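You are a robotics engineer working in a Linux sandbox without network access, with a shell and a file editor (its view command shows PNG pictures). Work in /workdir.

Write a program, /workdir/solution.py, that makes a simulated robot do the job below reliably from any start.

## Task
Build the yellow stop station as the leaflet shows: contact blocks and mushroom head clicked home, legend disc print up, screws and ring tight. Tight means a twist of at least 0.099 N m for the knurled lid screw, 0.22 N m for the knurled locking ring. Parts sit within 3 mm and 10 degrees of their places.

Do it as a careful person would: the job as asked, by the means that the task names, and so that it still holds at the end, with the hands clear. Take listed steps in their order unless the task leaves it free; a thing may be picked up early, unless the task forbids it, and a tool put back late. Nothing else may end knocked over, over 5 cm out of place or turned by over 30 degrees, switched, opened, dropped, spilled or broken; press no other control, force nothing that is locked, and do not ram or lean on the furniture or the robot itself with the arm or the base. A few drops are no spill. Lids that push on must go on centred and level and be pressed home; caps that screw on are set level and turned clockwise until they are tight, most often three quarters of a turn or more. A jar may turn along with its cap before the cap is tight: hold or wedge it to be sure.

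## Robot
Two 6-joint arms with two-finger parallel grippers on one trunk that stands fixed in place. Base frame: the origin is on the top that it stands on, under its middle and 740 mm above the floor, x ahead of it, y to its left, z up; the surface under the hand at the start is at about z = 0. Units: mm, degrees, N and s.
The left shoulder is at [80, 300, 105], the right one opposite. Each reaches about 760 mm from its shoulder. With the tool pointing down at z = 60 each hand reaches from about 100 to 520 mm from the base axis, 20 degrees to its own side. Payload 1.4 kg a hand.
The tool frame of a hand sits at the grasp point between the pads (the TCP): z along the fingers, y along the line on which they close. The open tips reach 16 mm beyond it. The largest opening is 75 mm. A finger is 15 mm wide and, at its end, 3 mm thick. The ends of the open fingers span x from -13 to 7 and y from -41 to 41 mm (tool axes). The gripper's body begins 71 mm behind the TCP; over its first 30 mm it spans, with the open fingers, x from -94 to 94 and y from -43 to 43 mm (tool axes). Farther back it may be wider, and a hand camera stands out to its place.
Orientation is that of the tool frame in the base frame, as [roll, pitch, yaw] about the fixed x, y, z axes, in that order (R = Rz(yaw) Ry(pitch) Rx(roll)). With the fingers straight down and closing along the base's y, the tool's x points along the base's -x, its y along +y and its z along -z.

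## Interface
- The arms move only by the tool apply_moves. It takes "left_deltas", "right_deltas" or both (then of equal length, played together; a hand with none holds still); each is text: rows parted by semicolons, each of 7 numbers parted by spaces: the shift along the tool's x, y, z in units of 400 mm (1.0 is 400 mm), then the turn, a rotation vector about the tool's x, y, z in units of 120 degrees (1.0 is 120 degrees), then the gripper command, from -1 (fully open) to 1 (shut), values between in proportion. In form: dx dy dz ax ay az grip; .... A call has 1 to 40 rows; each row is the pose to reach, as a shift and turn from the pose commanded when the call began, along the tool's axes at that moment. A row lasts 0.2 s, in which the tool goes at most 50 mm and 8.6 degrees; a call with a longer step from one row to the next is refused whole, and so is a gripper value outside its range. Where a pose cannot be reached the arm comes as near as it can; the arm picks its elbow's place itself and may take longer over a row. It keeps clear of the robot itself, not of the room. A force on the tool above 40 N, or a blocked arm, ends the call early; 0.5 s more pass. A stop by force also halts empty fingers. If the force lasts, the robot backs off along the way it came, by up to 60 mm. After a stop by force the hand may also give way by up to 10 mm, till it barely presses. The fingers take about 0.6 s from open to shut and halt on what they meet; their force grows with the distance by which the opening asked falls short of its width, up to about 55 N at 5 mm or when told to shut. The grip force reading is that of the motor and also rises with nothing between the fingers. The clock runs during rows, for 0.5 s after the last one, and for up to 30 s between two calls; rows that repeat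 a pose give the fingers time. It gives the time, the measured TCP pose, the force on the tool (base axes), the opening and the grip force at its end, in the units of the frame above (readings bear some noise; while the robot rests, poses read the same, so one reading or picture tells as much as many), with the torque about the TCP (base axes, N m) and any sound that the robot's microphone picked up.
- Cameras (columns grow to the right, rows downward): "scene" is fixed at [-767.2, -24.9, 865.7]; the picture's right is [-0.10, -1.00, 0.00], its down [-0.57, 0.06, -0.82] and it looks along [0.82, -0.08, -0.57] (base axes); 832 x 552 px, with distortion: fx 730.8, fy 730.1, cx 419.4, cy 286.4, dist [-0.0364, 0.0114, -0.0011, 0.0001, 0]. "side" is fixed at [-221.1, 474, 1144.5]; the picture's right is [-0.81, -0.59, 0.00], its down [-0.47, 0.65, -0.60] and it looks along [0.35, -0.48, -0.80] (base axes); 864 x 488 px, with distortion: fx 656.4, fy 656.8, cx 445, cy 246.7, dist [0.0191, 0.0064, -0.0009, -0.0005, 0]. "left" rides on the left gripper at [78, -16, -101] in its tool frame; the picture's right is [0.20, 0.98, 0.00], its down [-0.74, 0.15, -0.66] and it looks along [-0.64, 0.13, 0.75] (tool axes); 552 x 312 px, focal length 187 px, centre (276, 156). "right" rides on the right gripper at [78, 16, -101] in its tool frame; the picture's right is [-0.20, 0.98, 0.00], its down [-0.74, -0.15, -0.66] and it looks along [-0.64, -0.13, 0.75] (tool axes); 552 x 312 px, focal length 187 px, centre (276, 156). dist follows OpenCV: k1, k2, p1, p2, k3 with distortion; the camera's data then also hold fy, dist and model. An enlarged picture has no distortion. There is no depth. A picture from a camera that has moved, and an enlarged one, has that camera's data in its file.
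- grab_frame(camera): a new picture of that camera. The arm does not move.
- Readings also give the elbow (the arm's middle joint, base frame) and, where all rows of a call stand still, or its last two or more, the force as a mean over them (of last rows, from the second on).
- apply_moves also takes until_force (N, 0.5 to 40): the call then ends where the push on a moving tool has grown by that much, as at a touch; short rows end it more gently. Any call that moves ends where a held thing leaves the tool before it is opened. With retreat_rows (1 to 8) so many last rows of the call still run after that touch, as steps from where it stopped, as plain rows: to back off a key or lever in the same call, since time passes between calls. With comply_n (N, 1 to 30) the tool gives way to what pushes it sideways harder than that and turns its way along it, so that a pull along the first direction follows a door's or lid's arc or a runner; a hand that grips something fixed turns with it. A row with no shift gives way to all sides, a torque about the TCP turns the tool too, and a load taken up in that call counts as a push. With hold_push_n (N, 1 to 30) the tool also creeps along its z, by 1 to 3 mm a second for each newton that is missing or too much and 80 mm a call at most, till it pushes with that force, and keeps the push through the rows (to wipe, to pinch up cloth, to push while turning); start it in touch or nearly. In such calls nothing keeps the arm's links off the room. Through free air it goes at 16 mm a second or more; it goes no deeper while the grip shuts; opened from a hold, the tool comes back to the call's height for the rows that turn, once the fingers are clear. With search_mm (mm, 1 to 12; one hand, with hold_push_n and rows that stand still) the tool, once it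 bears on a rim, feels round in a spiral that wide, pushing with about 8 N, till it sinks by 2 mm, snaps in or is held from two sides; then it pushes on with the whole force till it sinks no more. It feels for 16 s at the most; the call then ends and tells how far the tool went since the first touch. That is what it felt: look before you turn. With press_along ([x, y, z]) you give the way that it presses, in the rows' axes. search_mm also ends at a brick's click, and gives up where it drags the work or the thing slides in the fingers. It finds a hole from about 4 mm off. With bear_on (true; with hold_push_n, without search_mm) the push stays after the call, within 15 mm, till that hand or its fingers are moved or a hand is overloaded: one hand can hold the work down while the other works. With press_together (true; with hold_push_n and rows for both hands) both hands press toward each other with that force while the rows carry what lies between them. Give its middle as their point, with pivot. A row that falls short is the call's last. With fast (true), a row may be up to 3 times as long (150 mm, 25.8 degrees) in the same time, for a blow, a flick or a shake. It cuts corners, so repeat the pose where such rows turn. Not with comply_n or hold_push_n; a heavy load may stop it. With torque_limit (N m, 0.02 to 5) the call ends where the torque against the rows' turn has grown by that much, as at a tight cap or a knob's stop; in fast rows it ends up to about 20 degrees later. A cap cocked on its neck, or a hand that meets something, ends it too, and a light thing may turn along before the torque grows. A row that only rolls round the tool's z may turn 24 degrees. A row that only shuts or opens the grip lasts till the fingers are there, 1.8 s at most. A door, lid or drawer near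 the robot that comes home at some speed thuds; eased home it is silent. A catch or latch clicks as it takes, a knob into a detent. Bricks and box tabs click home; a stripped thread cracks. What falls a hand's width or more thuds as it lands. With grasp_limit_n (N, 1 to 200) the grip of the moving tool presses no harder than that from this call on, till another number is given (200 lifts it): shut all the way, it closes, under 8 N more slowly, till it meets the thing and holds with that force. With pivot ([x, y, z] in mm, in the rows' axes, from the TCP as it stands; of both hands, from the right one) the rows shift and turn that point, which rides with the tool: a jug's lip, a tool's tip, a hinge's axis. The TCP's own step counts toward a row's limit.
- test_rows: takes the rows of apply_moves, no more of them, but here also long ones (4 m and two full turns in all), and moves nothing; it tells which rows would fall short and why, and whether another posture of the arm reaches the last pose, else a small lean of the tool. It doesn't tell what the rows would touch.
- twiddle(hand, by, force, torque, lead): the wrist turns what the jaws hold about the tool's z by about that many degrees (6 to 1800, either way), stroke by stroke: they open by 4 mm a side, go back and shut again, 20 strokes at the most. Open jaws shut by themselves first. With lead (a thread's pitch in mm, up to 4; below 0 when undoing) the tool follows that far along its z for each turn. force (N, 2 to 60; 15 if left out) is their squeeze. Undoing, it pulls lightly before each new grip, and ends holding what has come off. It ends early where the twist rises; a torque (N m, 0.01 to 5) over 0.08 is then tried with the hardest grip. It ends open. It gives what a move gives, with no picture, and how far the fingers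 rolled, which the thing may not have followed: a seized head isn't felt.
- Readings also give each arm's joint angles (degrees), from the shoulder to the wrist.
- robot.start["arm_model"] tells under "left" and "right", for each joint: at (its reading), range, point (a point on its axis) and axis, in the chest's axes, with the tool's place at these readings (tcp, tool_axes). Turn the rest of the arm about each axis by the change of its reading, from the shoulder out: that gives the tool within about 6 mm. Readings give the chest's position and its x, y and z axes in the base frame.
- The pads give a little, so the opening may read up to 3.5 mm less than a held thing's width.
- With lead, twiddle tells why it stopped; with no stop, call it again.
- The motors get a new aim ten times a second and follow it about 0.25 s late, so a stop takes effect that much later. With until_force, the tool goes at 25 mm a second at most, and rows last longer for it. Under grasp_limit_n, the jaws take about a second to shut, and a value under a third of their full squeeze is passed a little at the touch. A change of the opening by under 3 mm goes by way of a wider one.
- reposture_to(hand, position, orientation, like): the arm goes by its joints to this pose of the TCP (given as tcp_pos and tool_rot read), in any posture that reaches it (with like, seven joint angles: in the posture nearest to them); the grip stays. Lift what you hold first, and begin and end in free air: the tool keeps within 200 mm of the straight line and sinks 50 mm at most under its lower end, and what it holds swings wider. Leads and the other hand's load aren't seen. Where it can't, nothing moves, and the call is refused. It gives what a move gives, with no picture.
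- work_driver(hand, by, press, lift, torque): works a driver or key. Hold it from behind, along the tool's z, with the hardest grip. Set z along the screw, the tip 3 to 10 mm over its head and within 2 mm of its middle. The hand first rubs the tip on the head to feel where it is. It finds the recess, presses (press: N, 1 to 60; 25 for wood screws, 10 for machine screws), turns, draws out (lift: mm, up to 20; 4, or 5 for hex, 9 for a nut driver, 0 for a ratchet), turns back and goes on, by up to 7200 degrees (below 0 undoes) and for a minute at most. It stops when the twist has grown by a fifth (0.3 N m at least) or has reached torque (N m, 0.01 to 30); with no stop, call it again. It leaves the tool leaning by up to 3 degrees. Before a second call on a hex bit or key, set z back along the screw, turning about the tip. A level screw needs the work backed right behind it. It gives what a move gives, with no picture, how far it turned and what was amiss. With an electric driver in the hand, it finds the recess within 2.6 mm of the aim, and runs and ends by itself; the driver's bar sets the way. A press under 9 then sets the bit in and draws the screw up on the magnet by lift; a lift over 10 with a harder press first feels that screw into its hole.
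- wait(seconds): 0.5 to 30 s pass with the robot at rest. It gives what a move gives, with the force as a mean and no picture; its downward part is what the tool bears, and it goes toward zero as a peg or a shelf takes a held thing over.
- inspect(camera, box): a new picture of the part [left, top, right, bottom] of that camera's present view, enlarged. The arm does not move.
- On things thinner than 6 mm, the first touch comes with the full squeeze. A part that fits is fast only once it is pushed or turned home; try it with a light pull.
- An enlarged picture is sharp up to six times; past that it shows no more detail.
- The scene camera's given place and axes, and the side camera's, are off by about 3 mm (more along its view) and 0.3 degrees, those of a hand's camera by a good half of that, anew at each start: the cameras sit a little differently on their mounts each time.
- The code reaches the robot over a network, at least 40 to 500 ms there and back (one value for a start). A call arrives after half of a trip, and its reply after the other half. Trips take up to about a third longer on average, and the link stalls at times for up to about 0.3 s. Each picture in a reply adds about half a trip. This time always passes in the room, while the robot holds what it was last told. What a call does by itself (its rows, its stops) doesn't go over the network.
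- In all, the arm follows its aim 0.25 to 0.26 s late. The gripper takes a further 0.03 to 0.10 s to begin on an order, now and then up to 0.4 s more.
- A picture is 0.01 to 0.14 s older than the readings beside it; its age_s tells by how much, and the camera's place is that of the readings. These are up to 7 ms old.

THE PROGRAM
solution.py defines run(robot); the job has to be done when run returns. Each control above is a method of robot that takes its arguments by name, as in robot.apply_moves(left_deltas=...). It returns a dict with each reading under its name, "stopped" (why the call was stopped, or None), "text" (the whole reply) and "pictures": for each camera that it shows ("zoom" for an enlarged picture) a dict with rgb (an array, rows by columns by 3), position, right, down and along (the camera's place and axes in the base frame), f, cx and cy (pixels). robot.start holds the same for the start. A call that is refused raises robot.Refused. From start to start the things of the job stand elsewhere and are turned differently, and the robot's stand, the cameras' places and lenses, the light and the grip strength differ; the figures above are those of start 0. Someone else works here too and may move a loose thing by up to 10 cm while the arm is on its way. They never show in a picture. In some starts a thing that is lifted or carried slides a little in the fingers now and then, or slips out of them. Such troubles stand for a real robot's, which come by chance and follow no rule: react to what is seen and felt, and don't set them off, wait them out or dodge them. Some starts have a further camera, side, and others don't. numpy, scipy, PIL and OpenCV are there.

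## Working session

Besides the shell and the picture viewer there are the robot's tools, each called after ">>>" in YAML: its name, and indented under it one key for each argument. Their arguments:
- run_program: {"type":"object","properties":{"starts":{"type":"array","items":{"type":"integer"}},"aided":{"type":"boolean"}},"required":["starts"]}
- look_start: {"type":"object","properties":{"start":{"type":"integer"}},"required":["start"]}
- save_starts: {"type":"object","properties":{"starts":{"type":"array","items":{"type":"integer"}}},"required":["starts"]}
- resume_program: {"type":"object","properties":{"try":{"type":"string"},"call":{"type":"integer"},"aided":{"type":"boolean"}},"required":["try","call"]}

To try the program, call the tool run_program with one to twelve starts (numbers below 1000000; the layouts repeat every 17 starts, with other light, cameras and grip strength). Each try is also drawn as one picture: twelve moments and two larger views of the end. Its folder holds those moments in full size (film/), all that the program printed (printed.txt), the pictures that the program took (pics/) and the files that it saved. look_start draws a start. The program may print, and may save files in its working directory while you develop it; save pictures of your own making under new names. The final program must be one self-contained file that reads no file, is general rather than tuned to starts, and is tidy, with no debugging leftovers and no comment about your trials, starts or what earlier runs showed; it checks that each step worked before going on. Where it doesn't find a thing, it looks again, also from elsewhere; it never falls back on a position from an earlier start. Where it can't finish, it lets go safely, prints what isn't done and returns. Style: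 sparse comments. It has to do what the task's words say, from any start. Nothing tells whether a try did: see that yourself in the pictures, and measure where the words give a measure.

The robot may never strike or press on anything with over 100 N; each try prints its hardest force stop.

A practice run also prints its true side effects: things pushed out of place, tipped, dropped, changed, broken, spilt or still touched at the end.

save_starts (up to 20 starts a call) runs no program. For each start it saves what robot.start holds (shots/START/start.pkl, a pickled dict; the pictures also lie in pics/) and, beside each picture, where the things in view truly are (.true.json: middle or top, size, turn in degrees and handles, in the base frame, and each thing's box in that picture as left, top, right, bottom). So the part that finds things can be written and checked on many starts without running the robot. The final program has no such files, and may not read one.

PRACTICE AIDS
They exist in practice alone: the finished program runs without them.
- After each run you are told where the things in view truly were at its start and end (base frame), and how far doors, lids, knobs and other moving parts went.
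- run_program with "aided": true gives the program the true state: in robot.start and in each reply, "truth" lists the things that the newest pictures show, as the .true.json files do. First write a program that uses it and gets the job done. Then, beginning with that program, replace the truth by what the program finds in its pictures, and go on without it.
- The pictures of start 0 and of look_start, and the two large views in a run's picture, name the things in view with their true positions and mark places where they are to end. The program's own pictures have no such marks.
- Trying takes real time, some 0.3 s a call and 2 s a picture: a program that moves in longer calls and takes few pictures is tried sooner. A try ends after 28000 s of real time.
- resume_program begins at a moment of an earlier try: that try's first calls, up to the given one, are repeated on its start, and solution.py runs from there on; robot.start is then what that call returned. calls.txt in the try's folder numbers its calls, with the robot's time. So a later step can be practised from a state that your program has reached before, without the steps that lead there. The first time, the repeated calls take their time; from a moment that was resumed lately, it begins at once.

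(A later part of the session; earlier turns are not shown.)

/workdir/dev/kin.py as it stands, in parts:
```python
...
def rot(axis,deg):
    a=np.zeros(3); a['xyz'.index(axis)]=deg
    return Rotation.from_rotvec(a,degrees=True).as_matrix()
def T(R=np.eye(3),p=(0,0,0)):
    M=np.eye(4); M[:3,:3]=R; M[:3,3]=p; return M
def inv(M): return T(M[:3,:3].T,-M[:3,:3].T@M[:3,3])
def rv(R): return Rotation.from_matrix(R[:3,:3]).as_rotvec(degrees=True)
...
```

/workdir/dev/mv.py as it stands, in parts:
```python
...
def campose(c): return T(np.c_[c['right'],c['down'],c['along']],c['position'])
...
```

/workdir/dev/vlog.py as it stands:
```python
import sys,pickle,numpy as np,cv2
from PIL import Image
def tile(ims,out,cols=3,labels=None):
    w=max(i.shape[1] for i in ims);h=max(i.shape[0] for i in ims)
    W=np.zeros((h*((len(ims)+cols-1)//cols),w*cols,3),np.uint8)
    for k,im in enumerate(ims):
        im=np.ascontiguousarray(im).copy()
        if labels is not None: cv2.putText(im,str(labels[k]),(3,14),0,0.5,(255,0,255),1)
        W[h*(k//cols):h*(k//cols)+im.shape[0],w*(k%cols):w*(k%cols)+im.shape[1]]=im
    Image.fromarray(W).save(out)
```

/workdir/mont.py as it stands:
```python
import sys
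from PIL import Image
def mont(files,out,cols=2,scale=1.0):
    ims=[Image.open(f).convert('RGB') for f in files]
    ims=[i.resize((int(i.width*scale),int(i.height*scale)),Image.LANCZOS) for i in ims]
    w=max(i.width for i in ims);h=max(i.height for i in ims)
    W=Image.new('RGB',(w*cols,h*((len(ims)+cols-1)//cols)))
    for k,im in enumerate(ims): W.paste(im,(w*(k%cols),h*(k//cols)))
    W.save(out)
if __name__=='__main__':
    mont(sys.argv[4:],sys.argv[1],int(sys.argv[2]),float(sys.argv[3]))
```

View /tmp/a.png

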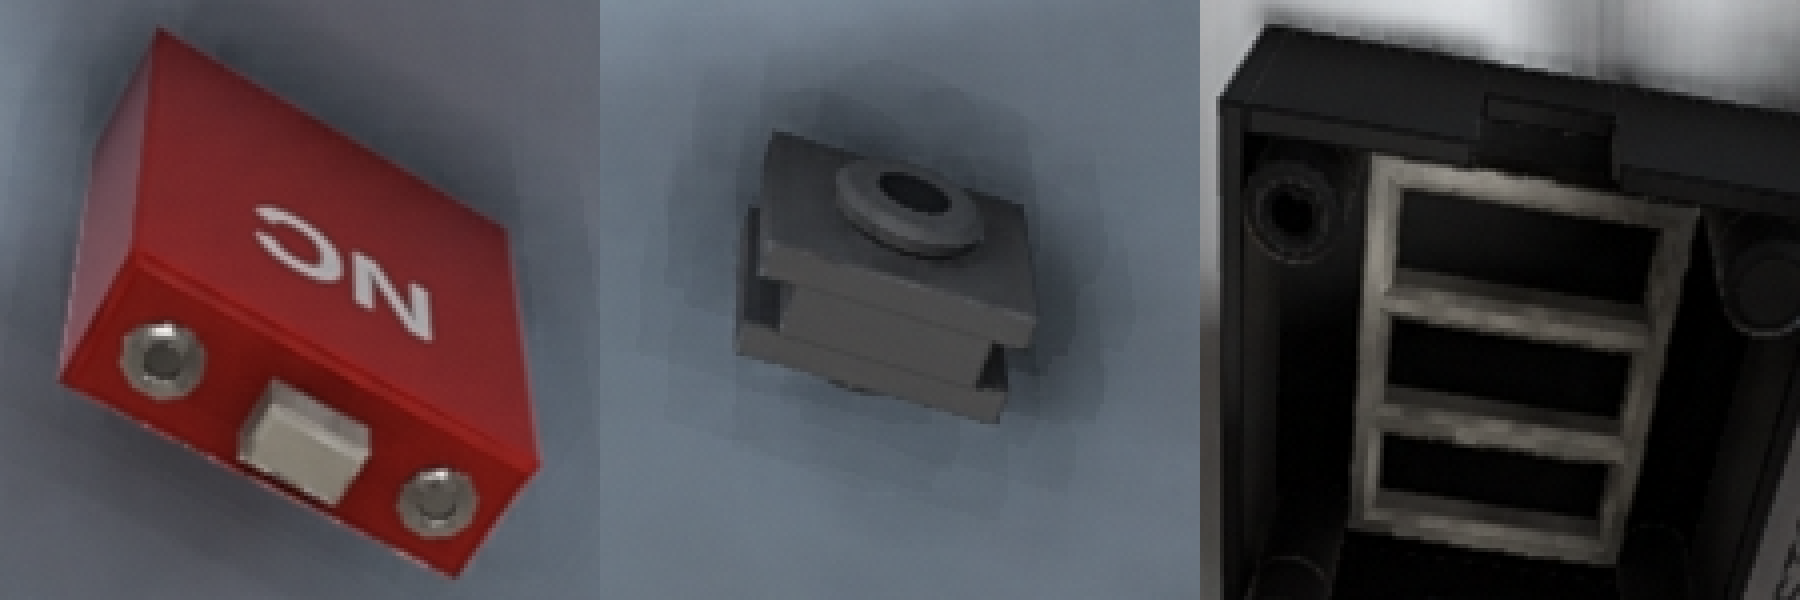

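```bash
cd /workdir; cat > dev/eng.py <<'EOF'
import cv2, numpy as np
from kin import *
from scipy.ndimage import map_coordinates
COLOURS=dict(table=(120,138,155),black=(20,20,20),white=(165,160,150),steel=(120,115,112),red=(160,28,28),
  green=(20,95,50),yellow=(200,135,2),brass=(130,90,15),rubber=(66,66,67),alu=(125,122,120),finger=(45,45,45),grey=(95,95,98),hole=(25,18,8),unknown=(0,0,0))
MATERIAL={n:i for i,n in enumerate(COLOURS)}
def features(rgb):
    c=np.asarray(rgb,np.float32); r,g,b=c[...,0],c[...,1],c[...,2]; s=r+g+b+60
    return np.stack([np.log(0.3*r+0.59*g+0.11*b+15),4*(r-g)/s,4*((r+g)/2-b)/s],-1)
def contrasts():
    f=features(list(COLOURS.values())); d=f[:,None]-f[None]
    d[...,0]=np.sign(d[...,0])*np.maximum(abs(d[...,0])-0.3,0)
    return d
CONTRAST=contrasts()
class Solid:
    """A convex body lofted through polygons of equal vertex count."""
    def __init__(s,rings,material,weight=1.0,crease=0.0):
        V=np.array(rings,float); m,n=V.shape[:2]; s.V=V.reshape(-1,3)
        s.material,s.weight,s.crease=MATERIAL[material],weight,crease
        W=np.roll(V,-1,1)
        side=np.cross(W[1:]-V[:-1],V[1:]-W[:-1]).reshape(-1,3); cap=np.cross(V[0,1]-V[0,0],V[0,2]-V[0,1])
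        N=np.r_[side,[cap,cap]]; P=np.r_[V[:-1].reshape(-1,3),[V[0,0],V[-1,0]]]
        N/=np.linalg.norm(N,axis=1)[:,None]; N*=np.sign(((P-s.V.mean(0))*N).sum(1))[:,None]
        s.N,s.D=N,(N*P).sum(1); E=[]
        for k in range(m):
            for i in range(n):
                j=(i+1)%n
                E.append((k*n+i,k*n+j,(k-1)*n+i if k else len(N)-2,k*n+i if k<m-1 else len(N)-1))
                if k<m-1: E.append((k*n+j,k*n+n+j,k*n+i,k*n+j))
        s.E=np.array(E)
def prism(poly,z0,z1,material,**kw): return Solid([[(x,y,z) for x,y in poly] for z in (z0,z1)],material,**kw)
def rect(x0,x1,y0,y1,c=0):
    if not c: return [(x0,y0),(x1,y0),(x1,y1),(x0,y1)]
    return [(x0+c,y0),(x1-c,y0),(x1,y0+c),(x1,y1-c),(x1-c,y1),(x0+c,y1),(x0,y1-c),(x0,y0+c)]
def box(x0,x1,y0,y1,z0,z1,material,**kw): return prism(rect(x0,x1,y0,y1),z0,z1,material,**kw)
def lathe(profile,material,at=(0,0),n=24,M=np.eye(4),**kw):
    a=np.arange(n)*2*np.pi/n; k=1+(np.pi/n)**2/3
    V=np.array([np.c_[at[0]+k*r*np.cos(a),at[1]+k*r*np.sin(a),np.full(n,z)] for r,z in profile])
    return Solid(V@M[:3,:3].T+M[:3,3],material,**kw)
class Model:
    def __init__(s,solids):
        s.solids=solids; nv=np.cumsum([0]+[len(p.V) for p in solids]); nf=np.cumsum([0]+[len(p.N) for p in solids])
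        s.V=np.concatenate([p.V for p in solids]); s.N=np.concatenate([p.N for p in solids]); s.D=np.concatenate([p.D for p in solids])
        s.E=np.concatenate([p.E+[nv[i],nv[i],nf[i],nf[i]] for i,p in enumerate(solids)])
        s.owner=np.concatenate([np.full(len(p.E),i) for i,p in enumerate(solids)])
        s.centre=np.array([p.V.mean(0) for p in solids]); s.radius=np.array([np.linalg.norm(p.V-p.V.mean(0),axis=1).max() for p in solids])
        s.material,s.weight,s.crease=(np.array([getattr(p,k) for p in solids]) for k in ('material','weight','crease'))
    def cast(s,M,rays):
        """Depth, solid and face normal that each camera ray meets first; M is the model's pose in the camera."""
        o=-M[:3,:3].T@M[:3,3]; v=rays@M[:3,:3]; u=v/np.linalg.norm(v,axis=1)[:,None]
        depth=np.full(len(v),np.inf); who=np.full(len(v),-1); normal=np.zeros((len(v),3))
        c=s.centre-o; close=(c*c).sum(1)-(u@c.T)**2<s.radius**2
        for i,p in enumerate(s.solids):
            k=np.flatnonzero(close[:,i])
            if not len(k): continue
            a=v[k]@p.N.T; t=(p.D-p.N@o)/np.where(a==0,1e-12,a)
            enter=np.where(a<0,t,-np.inf); face=enter.argmax(1); near=enter.max(1)
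            hit=(near<np.where(a>=0,t,np.inf).min(1))&(near>0)&(near<depth[k]-1e-4)
            depth[k[hit]],who[k[hit]],normal[k[hit]]=near[hit],i,p.N[face[hit]]
        return depth,who,normal
class View:
    def __init__(s,pic):
        s.rgb=pic['rgb']; s.f=pic['f']; s.c=np.array([pic['cx'],pic['cy']])-0.5
        s.F=cv2.GaussianBlur(features(s.rgb),(0,0),0.7); s.size=np.array(s.rgb.shape[1::-1])
    def project(s,X): return X[...,:2]/X[...,2:]*s.f+s.c
    def rays(s,uv): return np.c_[(uv-s.c)/s.f,np.ones(len(uv))]
    def sample(s,uv):
        m=uv.astype(np.float32)
        return cv2.remap(s.F,m[...,0],m[...,1],cv2.INTER_LINEAR,borderMode=cv2.BORDER_REPLICATE)
def move(M,X): return X@M[:3,:3].T+M[:3,3]
class Outline:
    """Points on the edges of a model that a view should show, each with the contrast to expect."""
    def __init__(s,view,model,M,others=(),spacing=4.0,behind='table'):
        eye=-M[:3,:3].T@M[:3,3]; front=model.N@eye>model.D; E=model.E
        a,b=front[E[:,2]],front[E[:,3]]; sharp=(model.N[E[:,2]]*model.N[E[:,3]]).sum(1)<0.6
        X=move(M,model.V); uv=view.project(X); own=model.owner
        use=((a!=b)|(a&b&sharp&(model.crease[own]>0)))&(model.weight[own]>0)&(X[E[:,0],2]>20)&(X[E[:,1],2]>20)
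        e=np.flatnonzero(use); d=uv[E[e,1]]-uv[E[e,0]]; length=np.minimum(np.linalg.norm(d,axis=1),2000)+1e-9
        end=np.cumsum(length); at=np.arange(spacing/2,end[-1] if len(e) else 0,spacing); k=np.searchsorted(end,at)
        t=(1-(end[k]-at)/length[k])[:,None]; e=e[k]
        P=model.V[E[e,0]]*(1-t)+model.V[E[e,1]]*t; p=view.project(move(M,P))
        n=d[k,::-1]*[1,-1]/np.linalg.norm(d[k],axis=1)[:,None]
        n*=np.where(((p-view.project(move(M,model.centre))[own[e]])*n).sum(1)<0,-1,1)[:,None]
        ok=((p>3)&(p<view.size-4)).all(1); e,t,P,p,n=e[ok],t[ok],P[ok],p[ok],n[ok]
        rays=view.rays(np.r_[p-1.2*n,p+1.2*n]); depth,who,normal=model.cast(M,rays)
        material=np.where(who<0,MATERIAL[behind],model.material[who]); N=len(p); hidden=np.zeros(N,bool)
        z=move(M,P)[:,2]
        for other,pose in others:
            t2,w2,_=other.cast(pose,rays); nearer=t2<depth
            depth[nearer],who[nearer],material[nearer]=t2[nearer],-2,other.material[w2[nearer]]
        with np.errstate(invalid='ignore'): step=abs(depth[:N]-depth[N:])>2.5
        seen=(who[:N]==own[e])&(depth[N:]>z-2.5)
        same=material[:N]==material[N:]; free=same|(material[:N]==MATERIAL['unknown'])|(material[N:]==MATERIAL['unknown'])
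        fold=(normal[:N]*normal[N:]).sum(1)<0.6
        w=CONTRAST[material[N:],material[:N]]; size=np.linalg.norm(w,axis=1)
        weight=model.weight[own[e]]*np.where(same,model.crease[own[e]]*(fold|step),np.where(free,0.6,np.clip(size/0.4,0,1)))
        ok=seen&(weight>0.05)
        s.P,s.n,s.weight,s.free,s.edge,s.t=P[ok],n[ok],weight[ok],free[ok],e[ok],t[ok]
        s.w=w[ok]/(size[ok,None]+1e-9); s.level=np.where(s.free,0.03,np.clip(0.05*size[ok],0.022,0.07)); s.solid=own[e][ok]
        s.inner,s.outer=material[:N][ok],material[N:][ok]
    def response(s,view,p,reach,step=1.0):
        o=np.arange(-reach-1,reach+1.01,1.0)*step
        F=view.sample(p[:,None]+o[None,:,None]*s.n[:,None]); g=(F[:,2:]-F[:,:-2])/2
        r=np.where(s.free[:,None],np.linalg.norm(g,axis=2),np.maximum((g*s.w[:,None]).sum(2),0))
        return o[1:-1],r/s.level[:,None]
    def candidates(s,view,M,reach):
        p=view.project(move(M,s.P)); o,r=s.response(view,p,reach)
        a,b,c=r[:,:-2],r[:,1:-1],r[:,2:]; peak=np.where((b>a)&(b>=c)&(b>0.4),b,0)
        k=np.argsort(-peak,1)[:,:4]; pick=lambda x:np.take_along_axis(x,k,1)
        shift=np.clip((pick(a)-pick(c))/(2*np.minimum(pick(a)-2*pick(b)+pick(c),-1e-6)),-0.5,0.5); h=pick(peak)
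        s.target=(p*s.n).sum(1)[:,None]+o[1:-1][k]+shift
        s.strength=h*h/(1+h*h)*(h/(h.max(1,keepdims=True)+1e-9))**0.5
    def pull(s,view,M,sigma):
        """Weights, residuals (px) and their Jacobian for a shift and turn of the model in its own axes."""
        X=move(M,s.P); p=view.project(X); d=s.target-(p*s.n).sum(1)[:,None]
        g=s.strength*np.exp(-0.5*(d/sigma)**2); total=g.sum(1)
        res=(g*d).sum(1)/(total+1e-12); w=s.weight*total/(total+0.15)
        a=np.c_[s.n,-(s.n*X[:,:2]).sum(1)/X[:,2]]*(view.f/X[:,2:])@M[:3,:3]
        return w,res,np.c_[a,np.radians(1)*np.cross(s.P,a)]
    def support(s,view,M,within=1.5):
        d=s.target-(view.project(move(M,s.P))*s.n).sum(1)[:,None]
        return (s.strength*np.exp(-0.5*(d/within)**4)).max(1)
def twist(x): return T(Rotation.from_rotvec(x[3:],degrees=True).as_matrix(),x[:3])
def untwist(M): return np.r_[M[:3,3],rv(M)]
def refine(view,model,M,prior,precision,others=(),sigmas=(6,3,1.5,0.8),behind='table'):
    for sigma in sigmas:
        out=Outline(view,model,M,others,behind=behind)
        if len(out.P)<8: return M,0.0,precision,out
        out.candidates(view,M,int(2.5*sigma+2))
        for _ in range(4):
            w,res,J=out.pull(view,M,sigma); w=w/(4*sigma**2)
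            H=J.T@(J*w[:,None])
            M=M@twist(np.linalg.solve(H+precision,J.T@(w*res)+precision@untwist(inv(M)@prior)))
    return M,float(out.support(view,M)@out.weight/out.weight.sum()),H,out
def overlay(view,out,M,scale=1,gamma=0.7):
    im=cv2.resize((255*(view.rgb/255.)**gamma).astype(np.uint8),None,fx=scale,fy=scale,interpolation=cv2.INTER_CUBIC)
    if len(out.P)==0: return im
    sup=out.support(view,M) if hasattr(out,'target') else np.zeros(len(out.P))
    for p,s in zip(view.project(move(M,out.P)),sup):
        x,y=np.round((p+0.5)*scale-0.5).astype(int)
        im[max(y,0):y+1+(scale>1),max(x,0):x+1+(scale>1)]=(0,255,0) if s>0.4 else (255,0,255)
    return im
EOF
cat > dev/shapes.py <<'EOF'
from eng import *
P0=dict(
 base=dict(bx=37.,by=36.,top=40.,floor=12.,wall=2.5,nw=8.,nz=22.,fx=24.,fy=20.,fz=20.,pitch=15.,sx=6.3,sy=17.3,px=28.,py=27.,pr=5.5,pz=48.,plate=8.),
 lid=dict(bx=37.,by=36.,top=32.,c=1.5,cr=10.8,cz=46.,sr=5.,sz=60.,px=28.,py=27.,hr=2.4),
 block=dict(x=6.,y=17.,z=40.,px=2.5,py=4.,pz=44.,ty=11.5,tr=3.),
 grommet=dict(x=4.5,y=10.5,z=20.,g=1.6,cy=7.7,br=6.,bz=10.,bx=7.5,hr=3.),
 screw=dict(hr=7.8,h=14.,sr=2.,l=34.),
 ring=dict(r=15.3,h=10.,ri=11.5),
 head=dict(r=19.5,z0=9.,z1=17.,rt=16.,z=21.,rs=13.),
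 disc=dict(r=28.5,h=2.,ri=11.3),
 holder=dict(x=80.,y=20.,z=18.,c=4.,h1=-60.,h2=-20.,hr=2.5,pr=10.))
def base(p):
    globals().update({'_'+k:v for k,v in p.items()});S=[]
    S.append(prism(rect(-70,70,-60,60,6),0,_plate,'steel',weight=0.0))
    S.append(box(-_bx+1,_bx-1,-_by+1,_by-1,_plate,_floor,'black',weight=0))
    for s in (1,-1):
        S.append(box(-_bx,_bx,s*(_by-_wall),s*_by,_plate,_top,'black'))
        S.append(box(s*(_bx-_wall),s*_bx,-_nw,_nw,_plate,_nz,'black'))
        S.append(box(-_fx,_fx,s*_sy,s*_fy,_floor,_fz,'white'))
        S.append(box(s*(_pitch+_sx),s*_fx,-_sy,_sy,_floor,_fz,'white'))
        S.append(box(s*_sx,s*(_pitch-_sx),-_sy,_sy,_floor,_fz,'white'))
        for t in (1,-1):
            S.append(box(s*(_bx-_wall),s*_bx,t*_nw,t*(_by-_wall),_plate,_top,'black'))
            S.append(lathe([(_pr,_floor),(_pr,_pz-1.5),(_pr-1.5,_pz)],'black',(s*_px,t*_py),12))
    return Model(S)
def lid(p):
    globals().update({'_'+k:v for k,v in p.items()})
    return Model([prism(rect(-_bx,_bx,-_by,_by,_c),0,_top,'yellow'),lathe([(_cr,_top),(_cr,_cz-1),(_cr-1,_cz)],'black'),lathe([(_sr,_cz),(_sr,_sz-1),(_sr-1,_sz)],'white',n=16)]+
      [lathe([(_hr,_top-1),(_hr,_top+.01)],'hole',(s*_px,s*_py),12,weight=0.5) for s in(1,-1)])
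def block(p,col='red'):
    globals().update({'_'+k:v for k,v in p.items()})
    return Model([box(-_x,_x,-_y,_y,0,_z,col),box(-_px,_px,-_py,_py,_z,_pz,'white')]+[lathe([(_tr,_z),(_tr,_z+.4)],'alu',(0,s*_ty),12) for s in(1,-1)])
def grommet(p):
    globals().update({'_'+k:v for k,v in p.items()});S=[box(-_g,_g,-_cy,_cy,0,_z,'rubber',crease=0.4)]
    for s in(1,-1):
        M=T(rot('y',90*s),(0,0,_bz))
        S+=[box(s*_g,s*_x,-_y,_y,0,_z,'rubber',crease=0.4),lathe([(_br,_x),(_br,_bx-1),(_br-1,_bx)],'rubber',n=16,M=M),lathe([(_hr,_bx-1),(_hr,_bx+.01)],'black',n=12,M=M)]
    return Model(S)
def screw(p):
    globals().update({'_'+k:v for k,v in p.items()})
    return Model([lathe([(_hr,0),(_hr,_h)],'brass'),lathe([(_sr,-_l),(_sr,0)],'brass',n=12)])
def ring(p):
    globals().update({'_'+k:v for k,v in p.items()})
    return Model([lathe([(_r,0),(_r,_h)],'alu',n=32),lathe([(_ri,_h-1),(_ri,_h+.01)],'unknown',n=32)])
def head(p):
    globals().update({'_'+k:v for k,v in p.items()})
    return Model([lathe([(_r,_z0),(_r,_z1),(_rt,_z)],'red',n=32),lathe([(_rs,0),(_rs,_z0)],'red')])
def disc(p):
    globals().update({'_'+k:v for k,v in p.items()})
    return Model([lathe([(_r,0),(_r,_h)],'yellow',n=40),lathe([(_ri,_h-1),(_ri,_h+.01)],'grey',n=32,weight=0.5)])
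def holder(p):
    globals().update({'_'+k:v for k,v in p.items()})
    return Model([prism(rect(-_x,_x,-_y,_y,_c),0,_z,'grey',crease=0.5)]+[lathe([(_hr,_z-1),(_hr,_z+.01)],'black',(x,0),12) for x in(_h1,_h2)]+[lathe([(28.5,30),(28.5,32)],'yellow',(45,0),weight=0)])
NAMES={'stop station base':'base','stop station lid':'lid','contact block':'block','cable grommet':'grommet','knurled lid screw':'screw','knurled locking ring':'ring','mushroom head':'head','legend disc':'disc','screw holder':'holder'}
def truepose(t):
    k=NAMES[t['name']];c=np.array(t['centre'],float)
    if k=='screw':
        R=rot('z',t['yaw'])@rot('x',90); return T(R,c+R@[0,0,10])
    return T(rot('z',t['yaw']),[c[0],c[1],t['foot_top_z'][0]])
EOF
cat > dev/cal.py <<'EOF'
import sys;sys.path.insert(0,'/workdir/dev')
from shapes import *
from mv import *
from vlog import tile
import shapes,glob
def search(view,model,M,R=30,step=2,others=()):
    out=Outline(view,model,M,others,spacing=5);p=view.project(move(M,out.P))
    if len(p)<10: return M
    g=np.arange(-R,R+1,step);S=np.stack(np.meshgrid(g,g),-1).reshape(-1,2).astype(float)
    q=p[:,None]+S[None]
    d=(view.sample(q+1.5*out.n[:,None])-view.sample(q-1.5*out.n[:,None]))/3
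    r=np.where(out.free[:,None],np.linalg.norm(d,axis=2),np.maximum((d*out.w[:,None]).sum(2),0))/out.level[:,None]
    b=S[(out.weight@(r*r/(1+r*r))).argmax()]
    return T(p=np.r_[b*M[2,3]/view.f,0])@M
def load(kind,hand=False):
    out=[]
    for f in sorted(glob.glob('/workdir/runs/00[45]_*/log.pkl')):
        if '004_start6' in f: continue
        for i,l in enumerate(pickle.load(open(f,'rb'))):
            if NAMES.get(l['t']['name'])==kind and ('q' in l)==hand:
                out.append(dict(l,view=View(l['zoom']),M0=inv(campose(l['zoom']))@truepose(l['t']),id=f[-14:-8]+':%d'%i))
    return out
def prec(M,sxy,sz,sr):
    R=M[:3,:3];P=np.zeros((6,6));P[:3,:3]=R.T@np.diag([sxy**-2,sxy**-2,sz**-2])@R;P[3:,3:]=np.eye(3)/sr**2;return P
def crop(v,im,M,n,sc):
    u=(v.project(M[:3,3]+M[:3,:3]@[0,0,12])*sc).astype(int);return np.pad(im,((n,n),(n,n),(0,0)))[u[1]+n//2:u[1]+3*n//2,u[0]+n//2:u[0]+3*n//2]
def calibrate(kind,fixed=(),n=420,sc=1,hand=False,keep=0.45,p=None,show=8,sig=(5,4,3,2,1.5,1,1,0.8),cols=4):
    p=dict(p or P0[kind]);D=load(kind)+(load(kind,True) if hand else [])
    def build(p,d):
        if kind=='block': return block(p,d['col'])
        return getattr(shapes,kind)(p)
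    for d in D:
        v=d['view'];d['P']=prec(d['M0'],10,3,3) if 'q' in d else prec(d['M0'],5,4,0.5)
        if kind=='block':
            u=v.project(move(d['M0'],np.array([0,0,20.]))).astype(int);c=v.rgb[max(u[1]-25,0):u[1]+25,max(u[0]-25,0):u[0]+25].mean((0,1));d['col']='red' if c[0]>c[1] else 'green'
        if 'q' in d: d['P']=prec(d['M0'],10,10,3)
        m=build(p,d);M=d['M0']
        if kind=='screw':
            best=[]
            for a in (0,90,180,270):
                c=np.array([0,0,-10.]);M=d['M0']@T(p=c)@T(rot('y',a))@T(p=-c);M1=search(v,m,M,40);r=refine(v,m,M1,M,d['P']);best.append((r[1],a,M))
            _,a,M=max(best,key=lambda x:x[0]);d['M0']=M;print('screw turn',a,end=';')
        d['M'],d['s'],_,d['out']=refine(v,m,search(v,m,M,50 if 'q' in d else 30),M,d['P'],sigmas=(6,4,3))
        d['s']=d['out'].support(v,d['M'],4)@d['out'].weight/d['out'].weight.sum() if len(d['out'].P)>8 else 0
    print([(d['id'],round(float(d['s']),2)) for d in D]);D=[d for d in D if d['s']>keep]
    keys=[k for k in p if k not in fixed];K=len(keys);p0=dict(p)
    for sigma in sig:
        for d in D:
            d['out']=Outline(d['view'],build(p,d),d['M']);d['out'].candidates(d['view'],d['M'],int(2.5*sigma+2))
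        for it in range(3):
            m=build(p,D[0]);dV=[(build(dict(p,**{k:p[k]+.01}),D[0]).V-m.V)/.01 for k in keys]
            H=np.zeros((K+6*len(D),)*2);g=np.zeros(len(H));H[:K,:K]=np.eye(K)/4;g[:K]=[(p0[k]-p[k])/4 for k in keys]
            for i,d in enumerate(D):
                o=d['out'];E=m.E[o.edge];at=lambda V:V[E[:,0]]*(1-o.t)+V[E[:,1]]*o.t;o.P=at(m.V)
                w,res,J=o.pull(d['view'],d['M'],sigma);w=w/(4*sigma**2)
                J=np.c_[np.array([(J[:,:3]*at(x)).sum(1) for x in dV]).T,J];ix=np.r_[:K,K+6*i:K+6*i+6]
                H[np.ix_(ix,ix)]+=J.T@(J*w[:,None]);g[ix]+=J.T@(w*res)
                H[np.ix_(ix[K:],ix[K:])]+=d['P'];g[ix[K:]]+=d['P']@untwist(inv(d['M'])@d['M0'])
            x=np.linalg.solve(H,g)
            for j,k in enumerate(keys): p[k]+=x[j]
            for i,d in enumerate(D): d['M']=d['M']@twist(x[K+6*i:K+6*i+6])
    sd=np.sqrt(np.diag(np.linalg.inv(H)))
    print(kind,' '.join('%s=%.2f(%.2f)'%(k,p[k],sd[j]) for j,k in enumerate(keys)))
    print('support',[round(float(d['out'].support(d['view'],d['M'])@d['out'].weight/d['out'].weight.sum()),2) for d in D])
    S=D[:show]
    tile([crop(d['view'],overlay(d['view'],d['out'],d['M'],sc),d['M'],n,sc) for d in S],f'/tmp/{kind}.png',cols,[d['id'] for d in S])
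    return p,D
if __name__=='__main__':
    calibrate('base',('plate','wall'),n=520,hand=True,cols=3,show=9,keep=0.3)
EOF
time python3 dev/cal.py
```

```text
[('tart15:0', 0.75), ('tart15:1', 0.18), ('start4:0', 0.76), ('start4:1', 0.87), ('start9:0', 0.82), ('start9:1', 0.41), ('tart14:0', 0.91), ('tart14:1', 0.88), ('tart14:2', 0.95)]
base bx=36.93(0.07) by=35.92(0.06) top=40.17(0.09) floor=11.07(0.08) nw=8.09(0.05) nz=22.31(0.11) fx=27.36(0.07) fy=21.12(0.06) fz=17.24(0.08) pitch=17.02(0.04) sx=6.43(0.04) sy=17.31(0.06) px=28.06(0.12) py=27.01(0.11) pr=5.30(0.12) pz=45.74(0.19)
support [0.91, 0.96, 0.96, 0.88, 0.38, 0.83, 0.9, 0.94]
real	0m32.516s
user	0m8.661s
sys	0m16.462s
```

View /tmp/base.png

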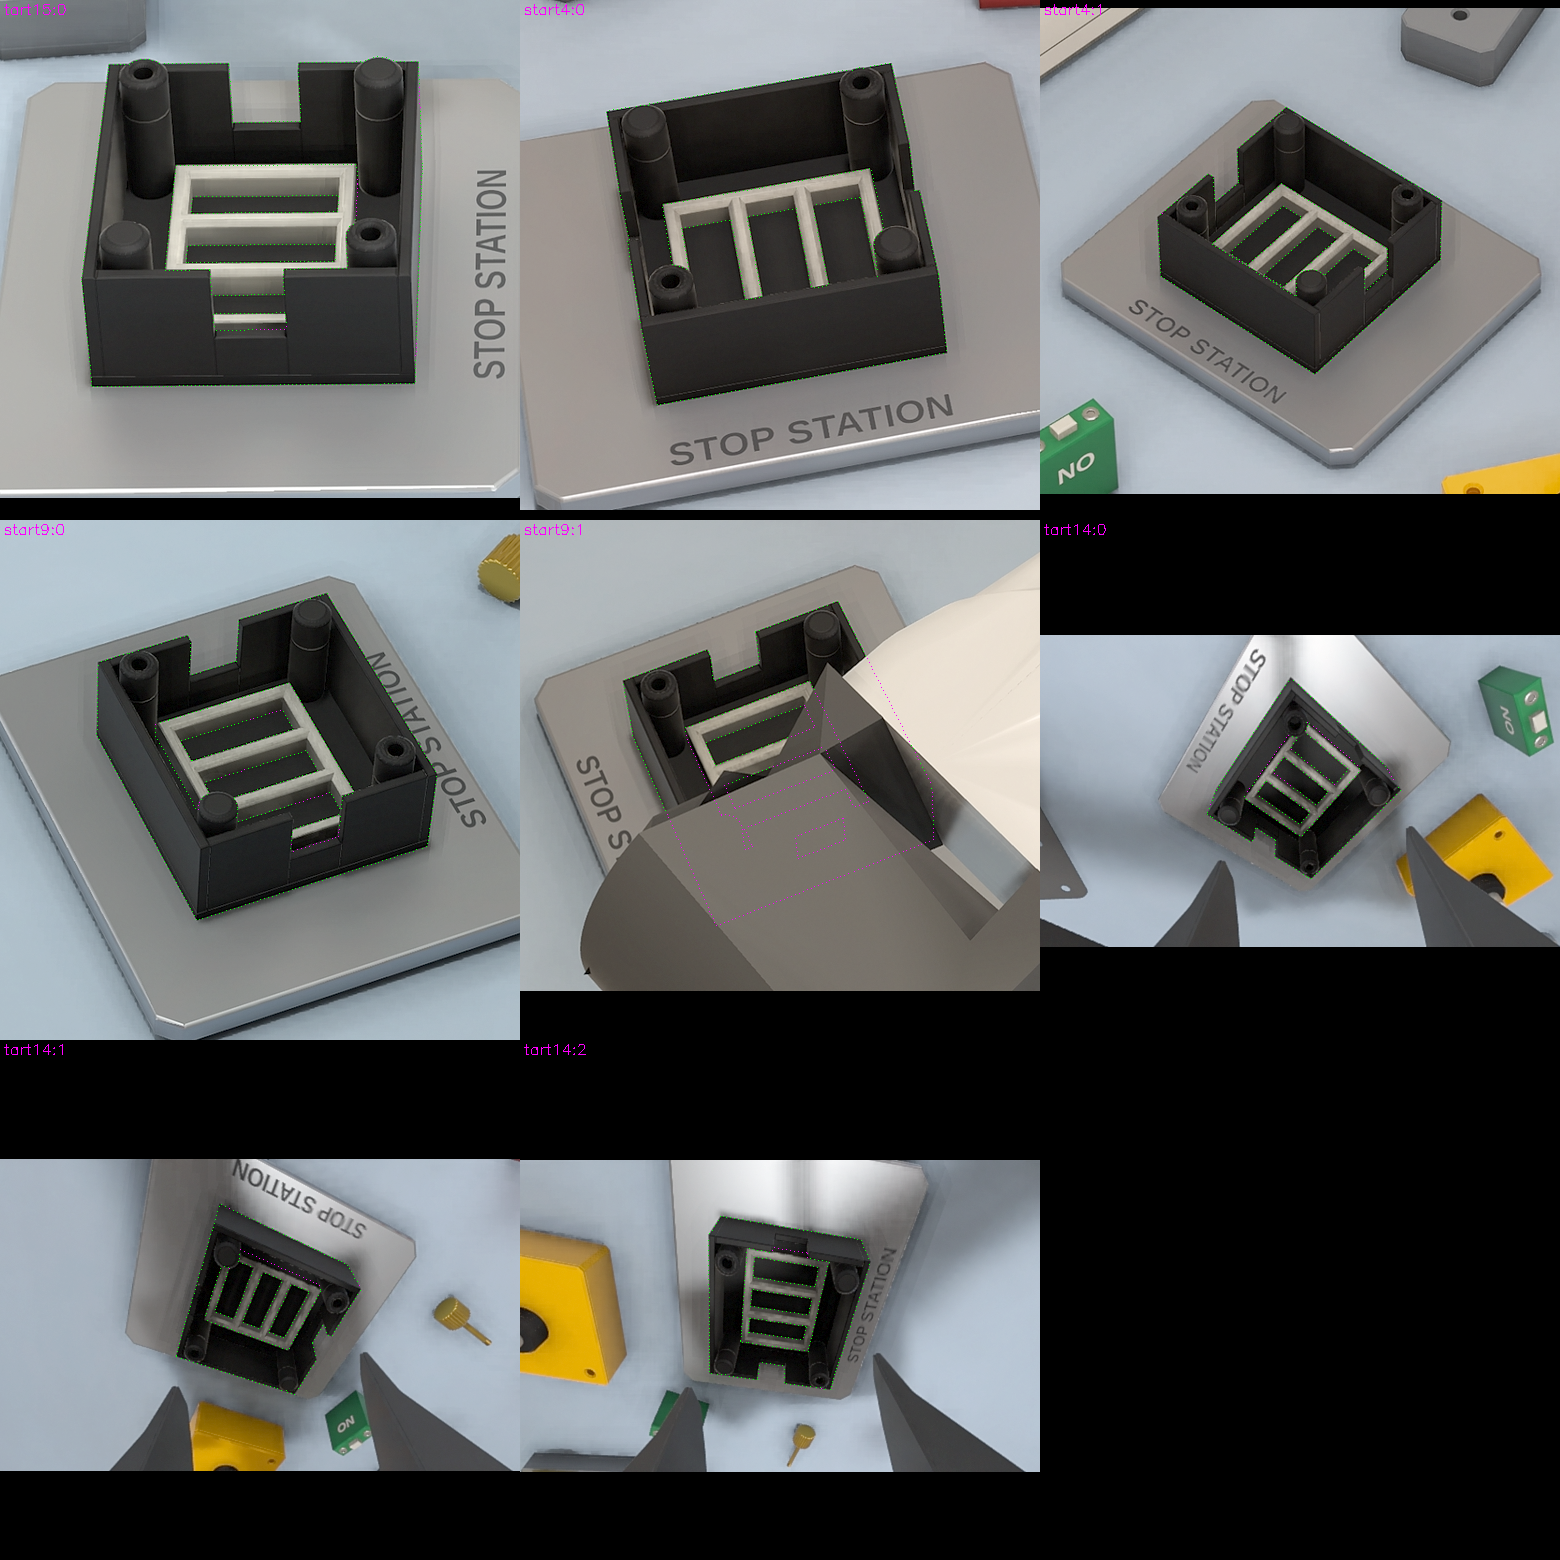

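```bash
cd /workdir; export OMP_NUM_THREADS=1 OPENBLAS_NUM_THREADS=1; time python3 - <<'EOF' 2>&1 | cut -c1-400
import sys;sys.path.insert(0,'dev')
from cal import *
from mont import mont
calibrate('lid',n=400,hand=True,show=4,keep=0.6)
calibrate('block',n=400,sc=2,hand=True,show=4,keep=0.6)
calibrate('grommet',n=400,sc=2,hand=True,show=4,keep=0.6)
calibrate('screw',n=400,sc=1,hand=True,show=4,keep=0.6)
calibrate('ring',n=400,sc=2,hand=True,show=4,keep=0.6)
calibrate('head',n=400,sc=2,hand=True,show=4,keep=0.6)
calibrate('disc',('h',),n=400,sc=1,hand=True,show=4,keep=0.6)
calibrate('holder',n=400,sc=1,hand=True,show=4,keep=0.4)
mont([f'/tmp/{k}.png' for k in('lid','block','grommet','screw')],'/tmp/a.png',1)
mont([f'/tmp/{k}.png' for k in('ring','head','disc','holder')],'/tmp/b.png',1)
EOF
```

```text
[('tart15:6', 0.86), ('tart15:7', 0.11), ('start4:6', 0.9), ('start4:7', 0.94), ('start9:6', 0.38), ('start9:7', 0.92), ('tart14:6', 0.89), ('tart14:7', 0.95), ('tart14:8', 0.95)]
lid bx=37.03(0.08) by=35.94(0.08) top=33.91(0.14) c=1.85(0.13) cr=10.29(0.05) cz=48.26(0.16) sr=4.98(0.05) sz=59.46(0.19) px=28.03(0.17) py=27.04(0.15) hr=2.11(0.11)
support [0.89, 0.91, 0.94, 0.92, 0.93, 0.95, 0.95]
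[('tart15:10', 0.96), ('tart15:11', 0.97), ('tart15:12', 0.88), ('tart15:13', 0.95), ('tart15:14', 0.95), ('tart15:15', 0.8), ('start4:10', 0.97), ('start4:11', 0.75), ('start4:12', 0.85), ('start4:13', 0.92), ('start4:14', 0.96), ('start4:15', 0.96), ('start9:10', 0.94), ('start9:11', 0.96), ('start9:12', 0.95), ('start9:13', 0.9), ('start9:14', 0.94), ('start9:15', 0.9), ('tart14:12', 0.95), ('t
block x=5.68(0.02) y=16.81(0.03) z=38.70(0.10) px=2.52(0.03) py=4.01(0.03) pz=42.40(0.13) ty=11.57(0.03) tr=2.93(0.02)
support [0.87, 0.97, 0.82, 0.96, 0.89, 0.77, 0.95, 0.72, 0.82, 0.92, 0.94, 0.95, 0.93, 0.95, 0.95, 0.89, 0.93, 0.9, 0.93, 0.92, 0.84, 0.76, 0.89, 0.81, 0.93, 0.93, 0.81]
[('tart15:2', 0.73), ('tart15:3', 0.92), ('tart15:4', 0.91), ('tart15:5', 0.92), ('start4:2', 0.87), ('start4:3', 0.89), ('start4:4', 0.91), ('start4:5', 0.91), ('start9:2', 0.89), ('start9:3', 0.33), ('start9:4', 0.93), ('start9:5', 0.92), ('tart14:3', 0.86), ('tart14:4', 0.77), ('tart14:5', 0.88)]
grommet x=4.90(0.03) y=10.49(0.03) z=18.70(0.11) g=1.91(0.05) cy=7.75(0.08) br=5.94(0.16) bz=9.71(0.16) bx=7.57(0.08) hr=2.83(0.09)
support [0.67, 0.93, 0.89, 0.91, 0.88, 0.91, 0.9, 0.87, 0.93, 0.96, 0.88, 0.85, 0.74, 0.85]
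screw turn 0;screw turn 0;screw turn 0;screw turn 0;screw turn 0;screw turn 0;screw turn 0;screw turn 90;screw turn 0;screw turn 0;screw turn 0;screw turn 0;screw turn 0;screw turn 0;screw turn 0;screw turn 0;screw turn 0;screw turn 0;[('tart15:16', 0.94), ('tart15:17', 0.82), ('tart15:18', 0.95), ('tart15:19', 0.95), ('start4:16', 0.94), ('start4:17', 0.96), ('start4:18', 0.94), ('start4:19', 0.0
screw hr=7.71(0.03) h=13.62(0.07) sr=1.70(0.02) l=33.57(0.12)
support [0.94, 0.84, 0.95, 0.91, 0.95, 0.93, 0.94, 0.94, 0.93, 0.93, 0.95, 0.88, 0.93, 0.93, 0.88, 0.92, 0.91]
[('tart15:20', 0.31), ('tart15:21', 0.49), ('start4:20', 0.39), ('start4:21', 0.55), ('start9:20', 0.62), ('start9:21', 0.62), ('tart14:27', 0.74), ('tart14:28', 0.67), ('tart14:29', 0.66)]
ring r=15.71(0.10) h=0.34(0.35) ri=11.33(0.09)
support [0.73, 0.77, 0.7, 0.43, 0.77]
[('tart15:22', 0.88), ('tart15:23', 0.92), ('start4:22', 0.88), ('start4:23', 0.89), ('start9:22', 0.55), ('start9:23', 0.87), ('tart14:30', 0.96), ('tart14:31', 0.9), ('tart14:32', 0.93)]
head r=19.10(0.06) z0=10.43(0.74) z1=17.17(0.74) rt=17.86(0.79) z=18.71(1.09) rs=11.62(0.60)
support [0.85, 0.88, 0.86, 0.87, 0.86, 0.89, 0.87, 0.91]
[('tart15:8', 0.94), ('tart15:9', 0.36), ('start4:8', 0.95), ('start4:9', 0.78), ('start9:8', 0.81), ('start9:9', 0.96), ('tart14:9', 0.95), ('tart14:10', 0.95), ('tart14:11', 0.93)]
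disc r=28.25(0.06) ri=10.99(0.06)
support [0.87, 0.91, 0.76, 0.78, 0.95, 0.93, 0.93, 0.91]
[('tart15:24', 0.7), ('tart15:25', 0.62), ('start4:24', 0.67), ('start4:25', 0.69), ('start9:24', 0.58), ('start9:25', 0.6), ('tart14:33', 0.65), ('tart14:34', 0.77), ('tart14:35', 0.71)]
holder x=79.98(0.23) y=19.95(0.04) z=18.24(0.10) c=4.09(0.12) h1=-65.05(0.25) h2=-24.96(0.23) hr=2.60(0.06) pr=10.00(2.00)
support [0.67, 0.66, 0.71, 0.72, 0.62, 0.66, 0.67, 0.74, 0.69]
real	0m55.879s
user	0m26.237s
sys	0m20.174s
```

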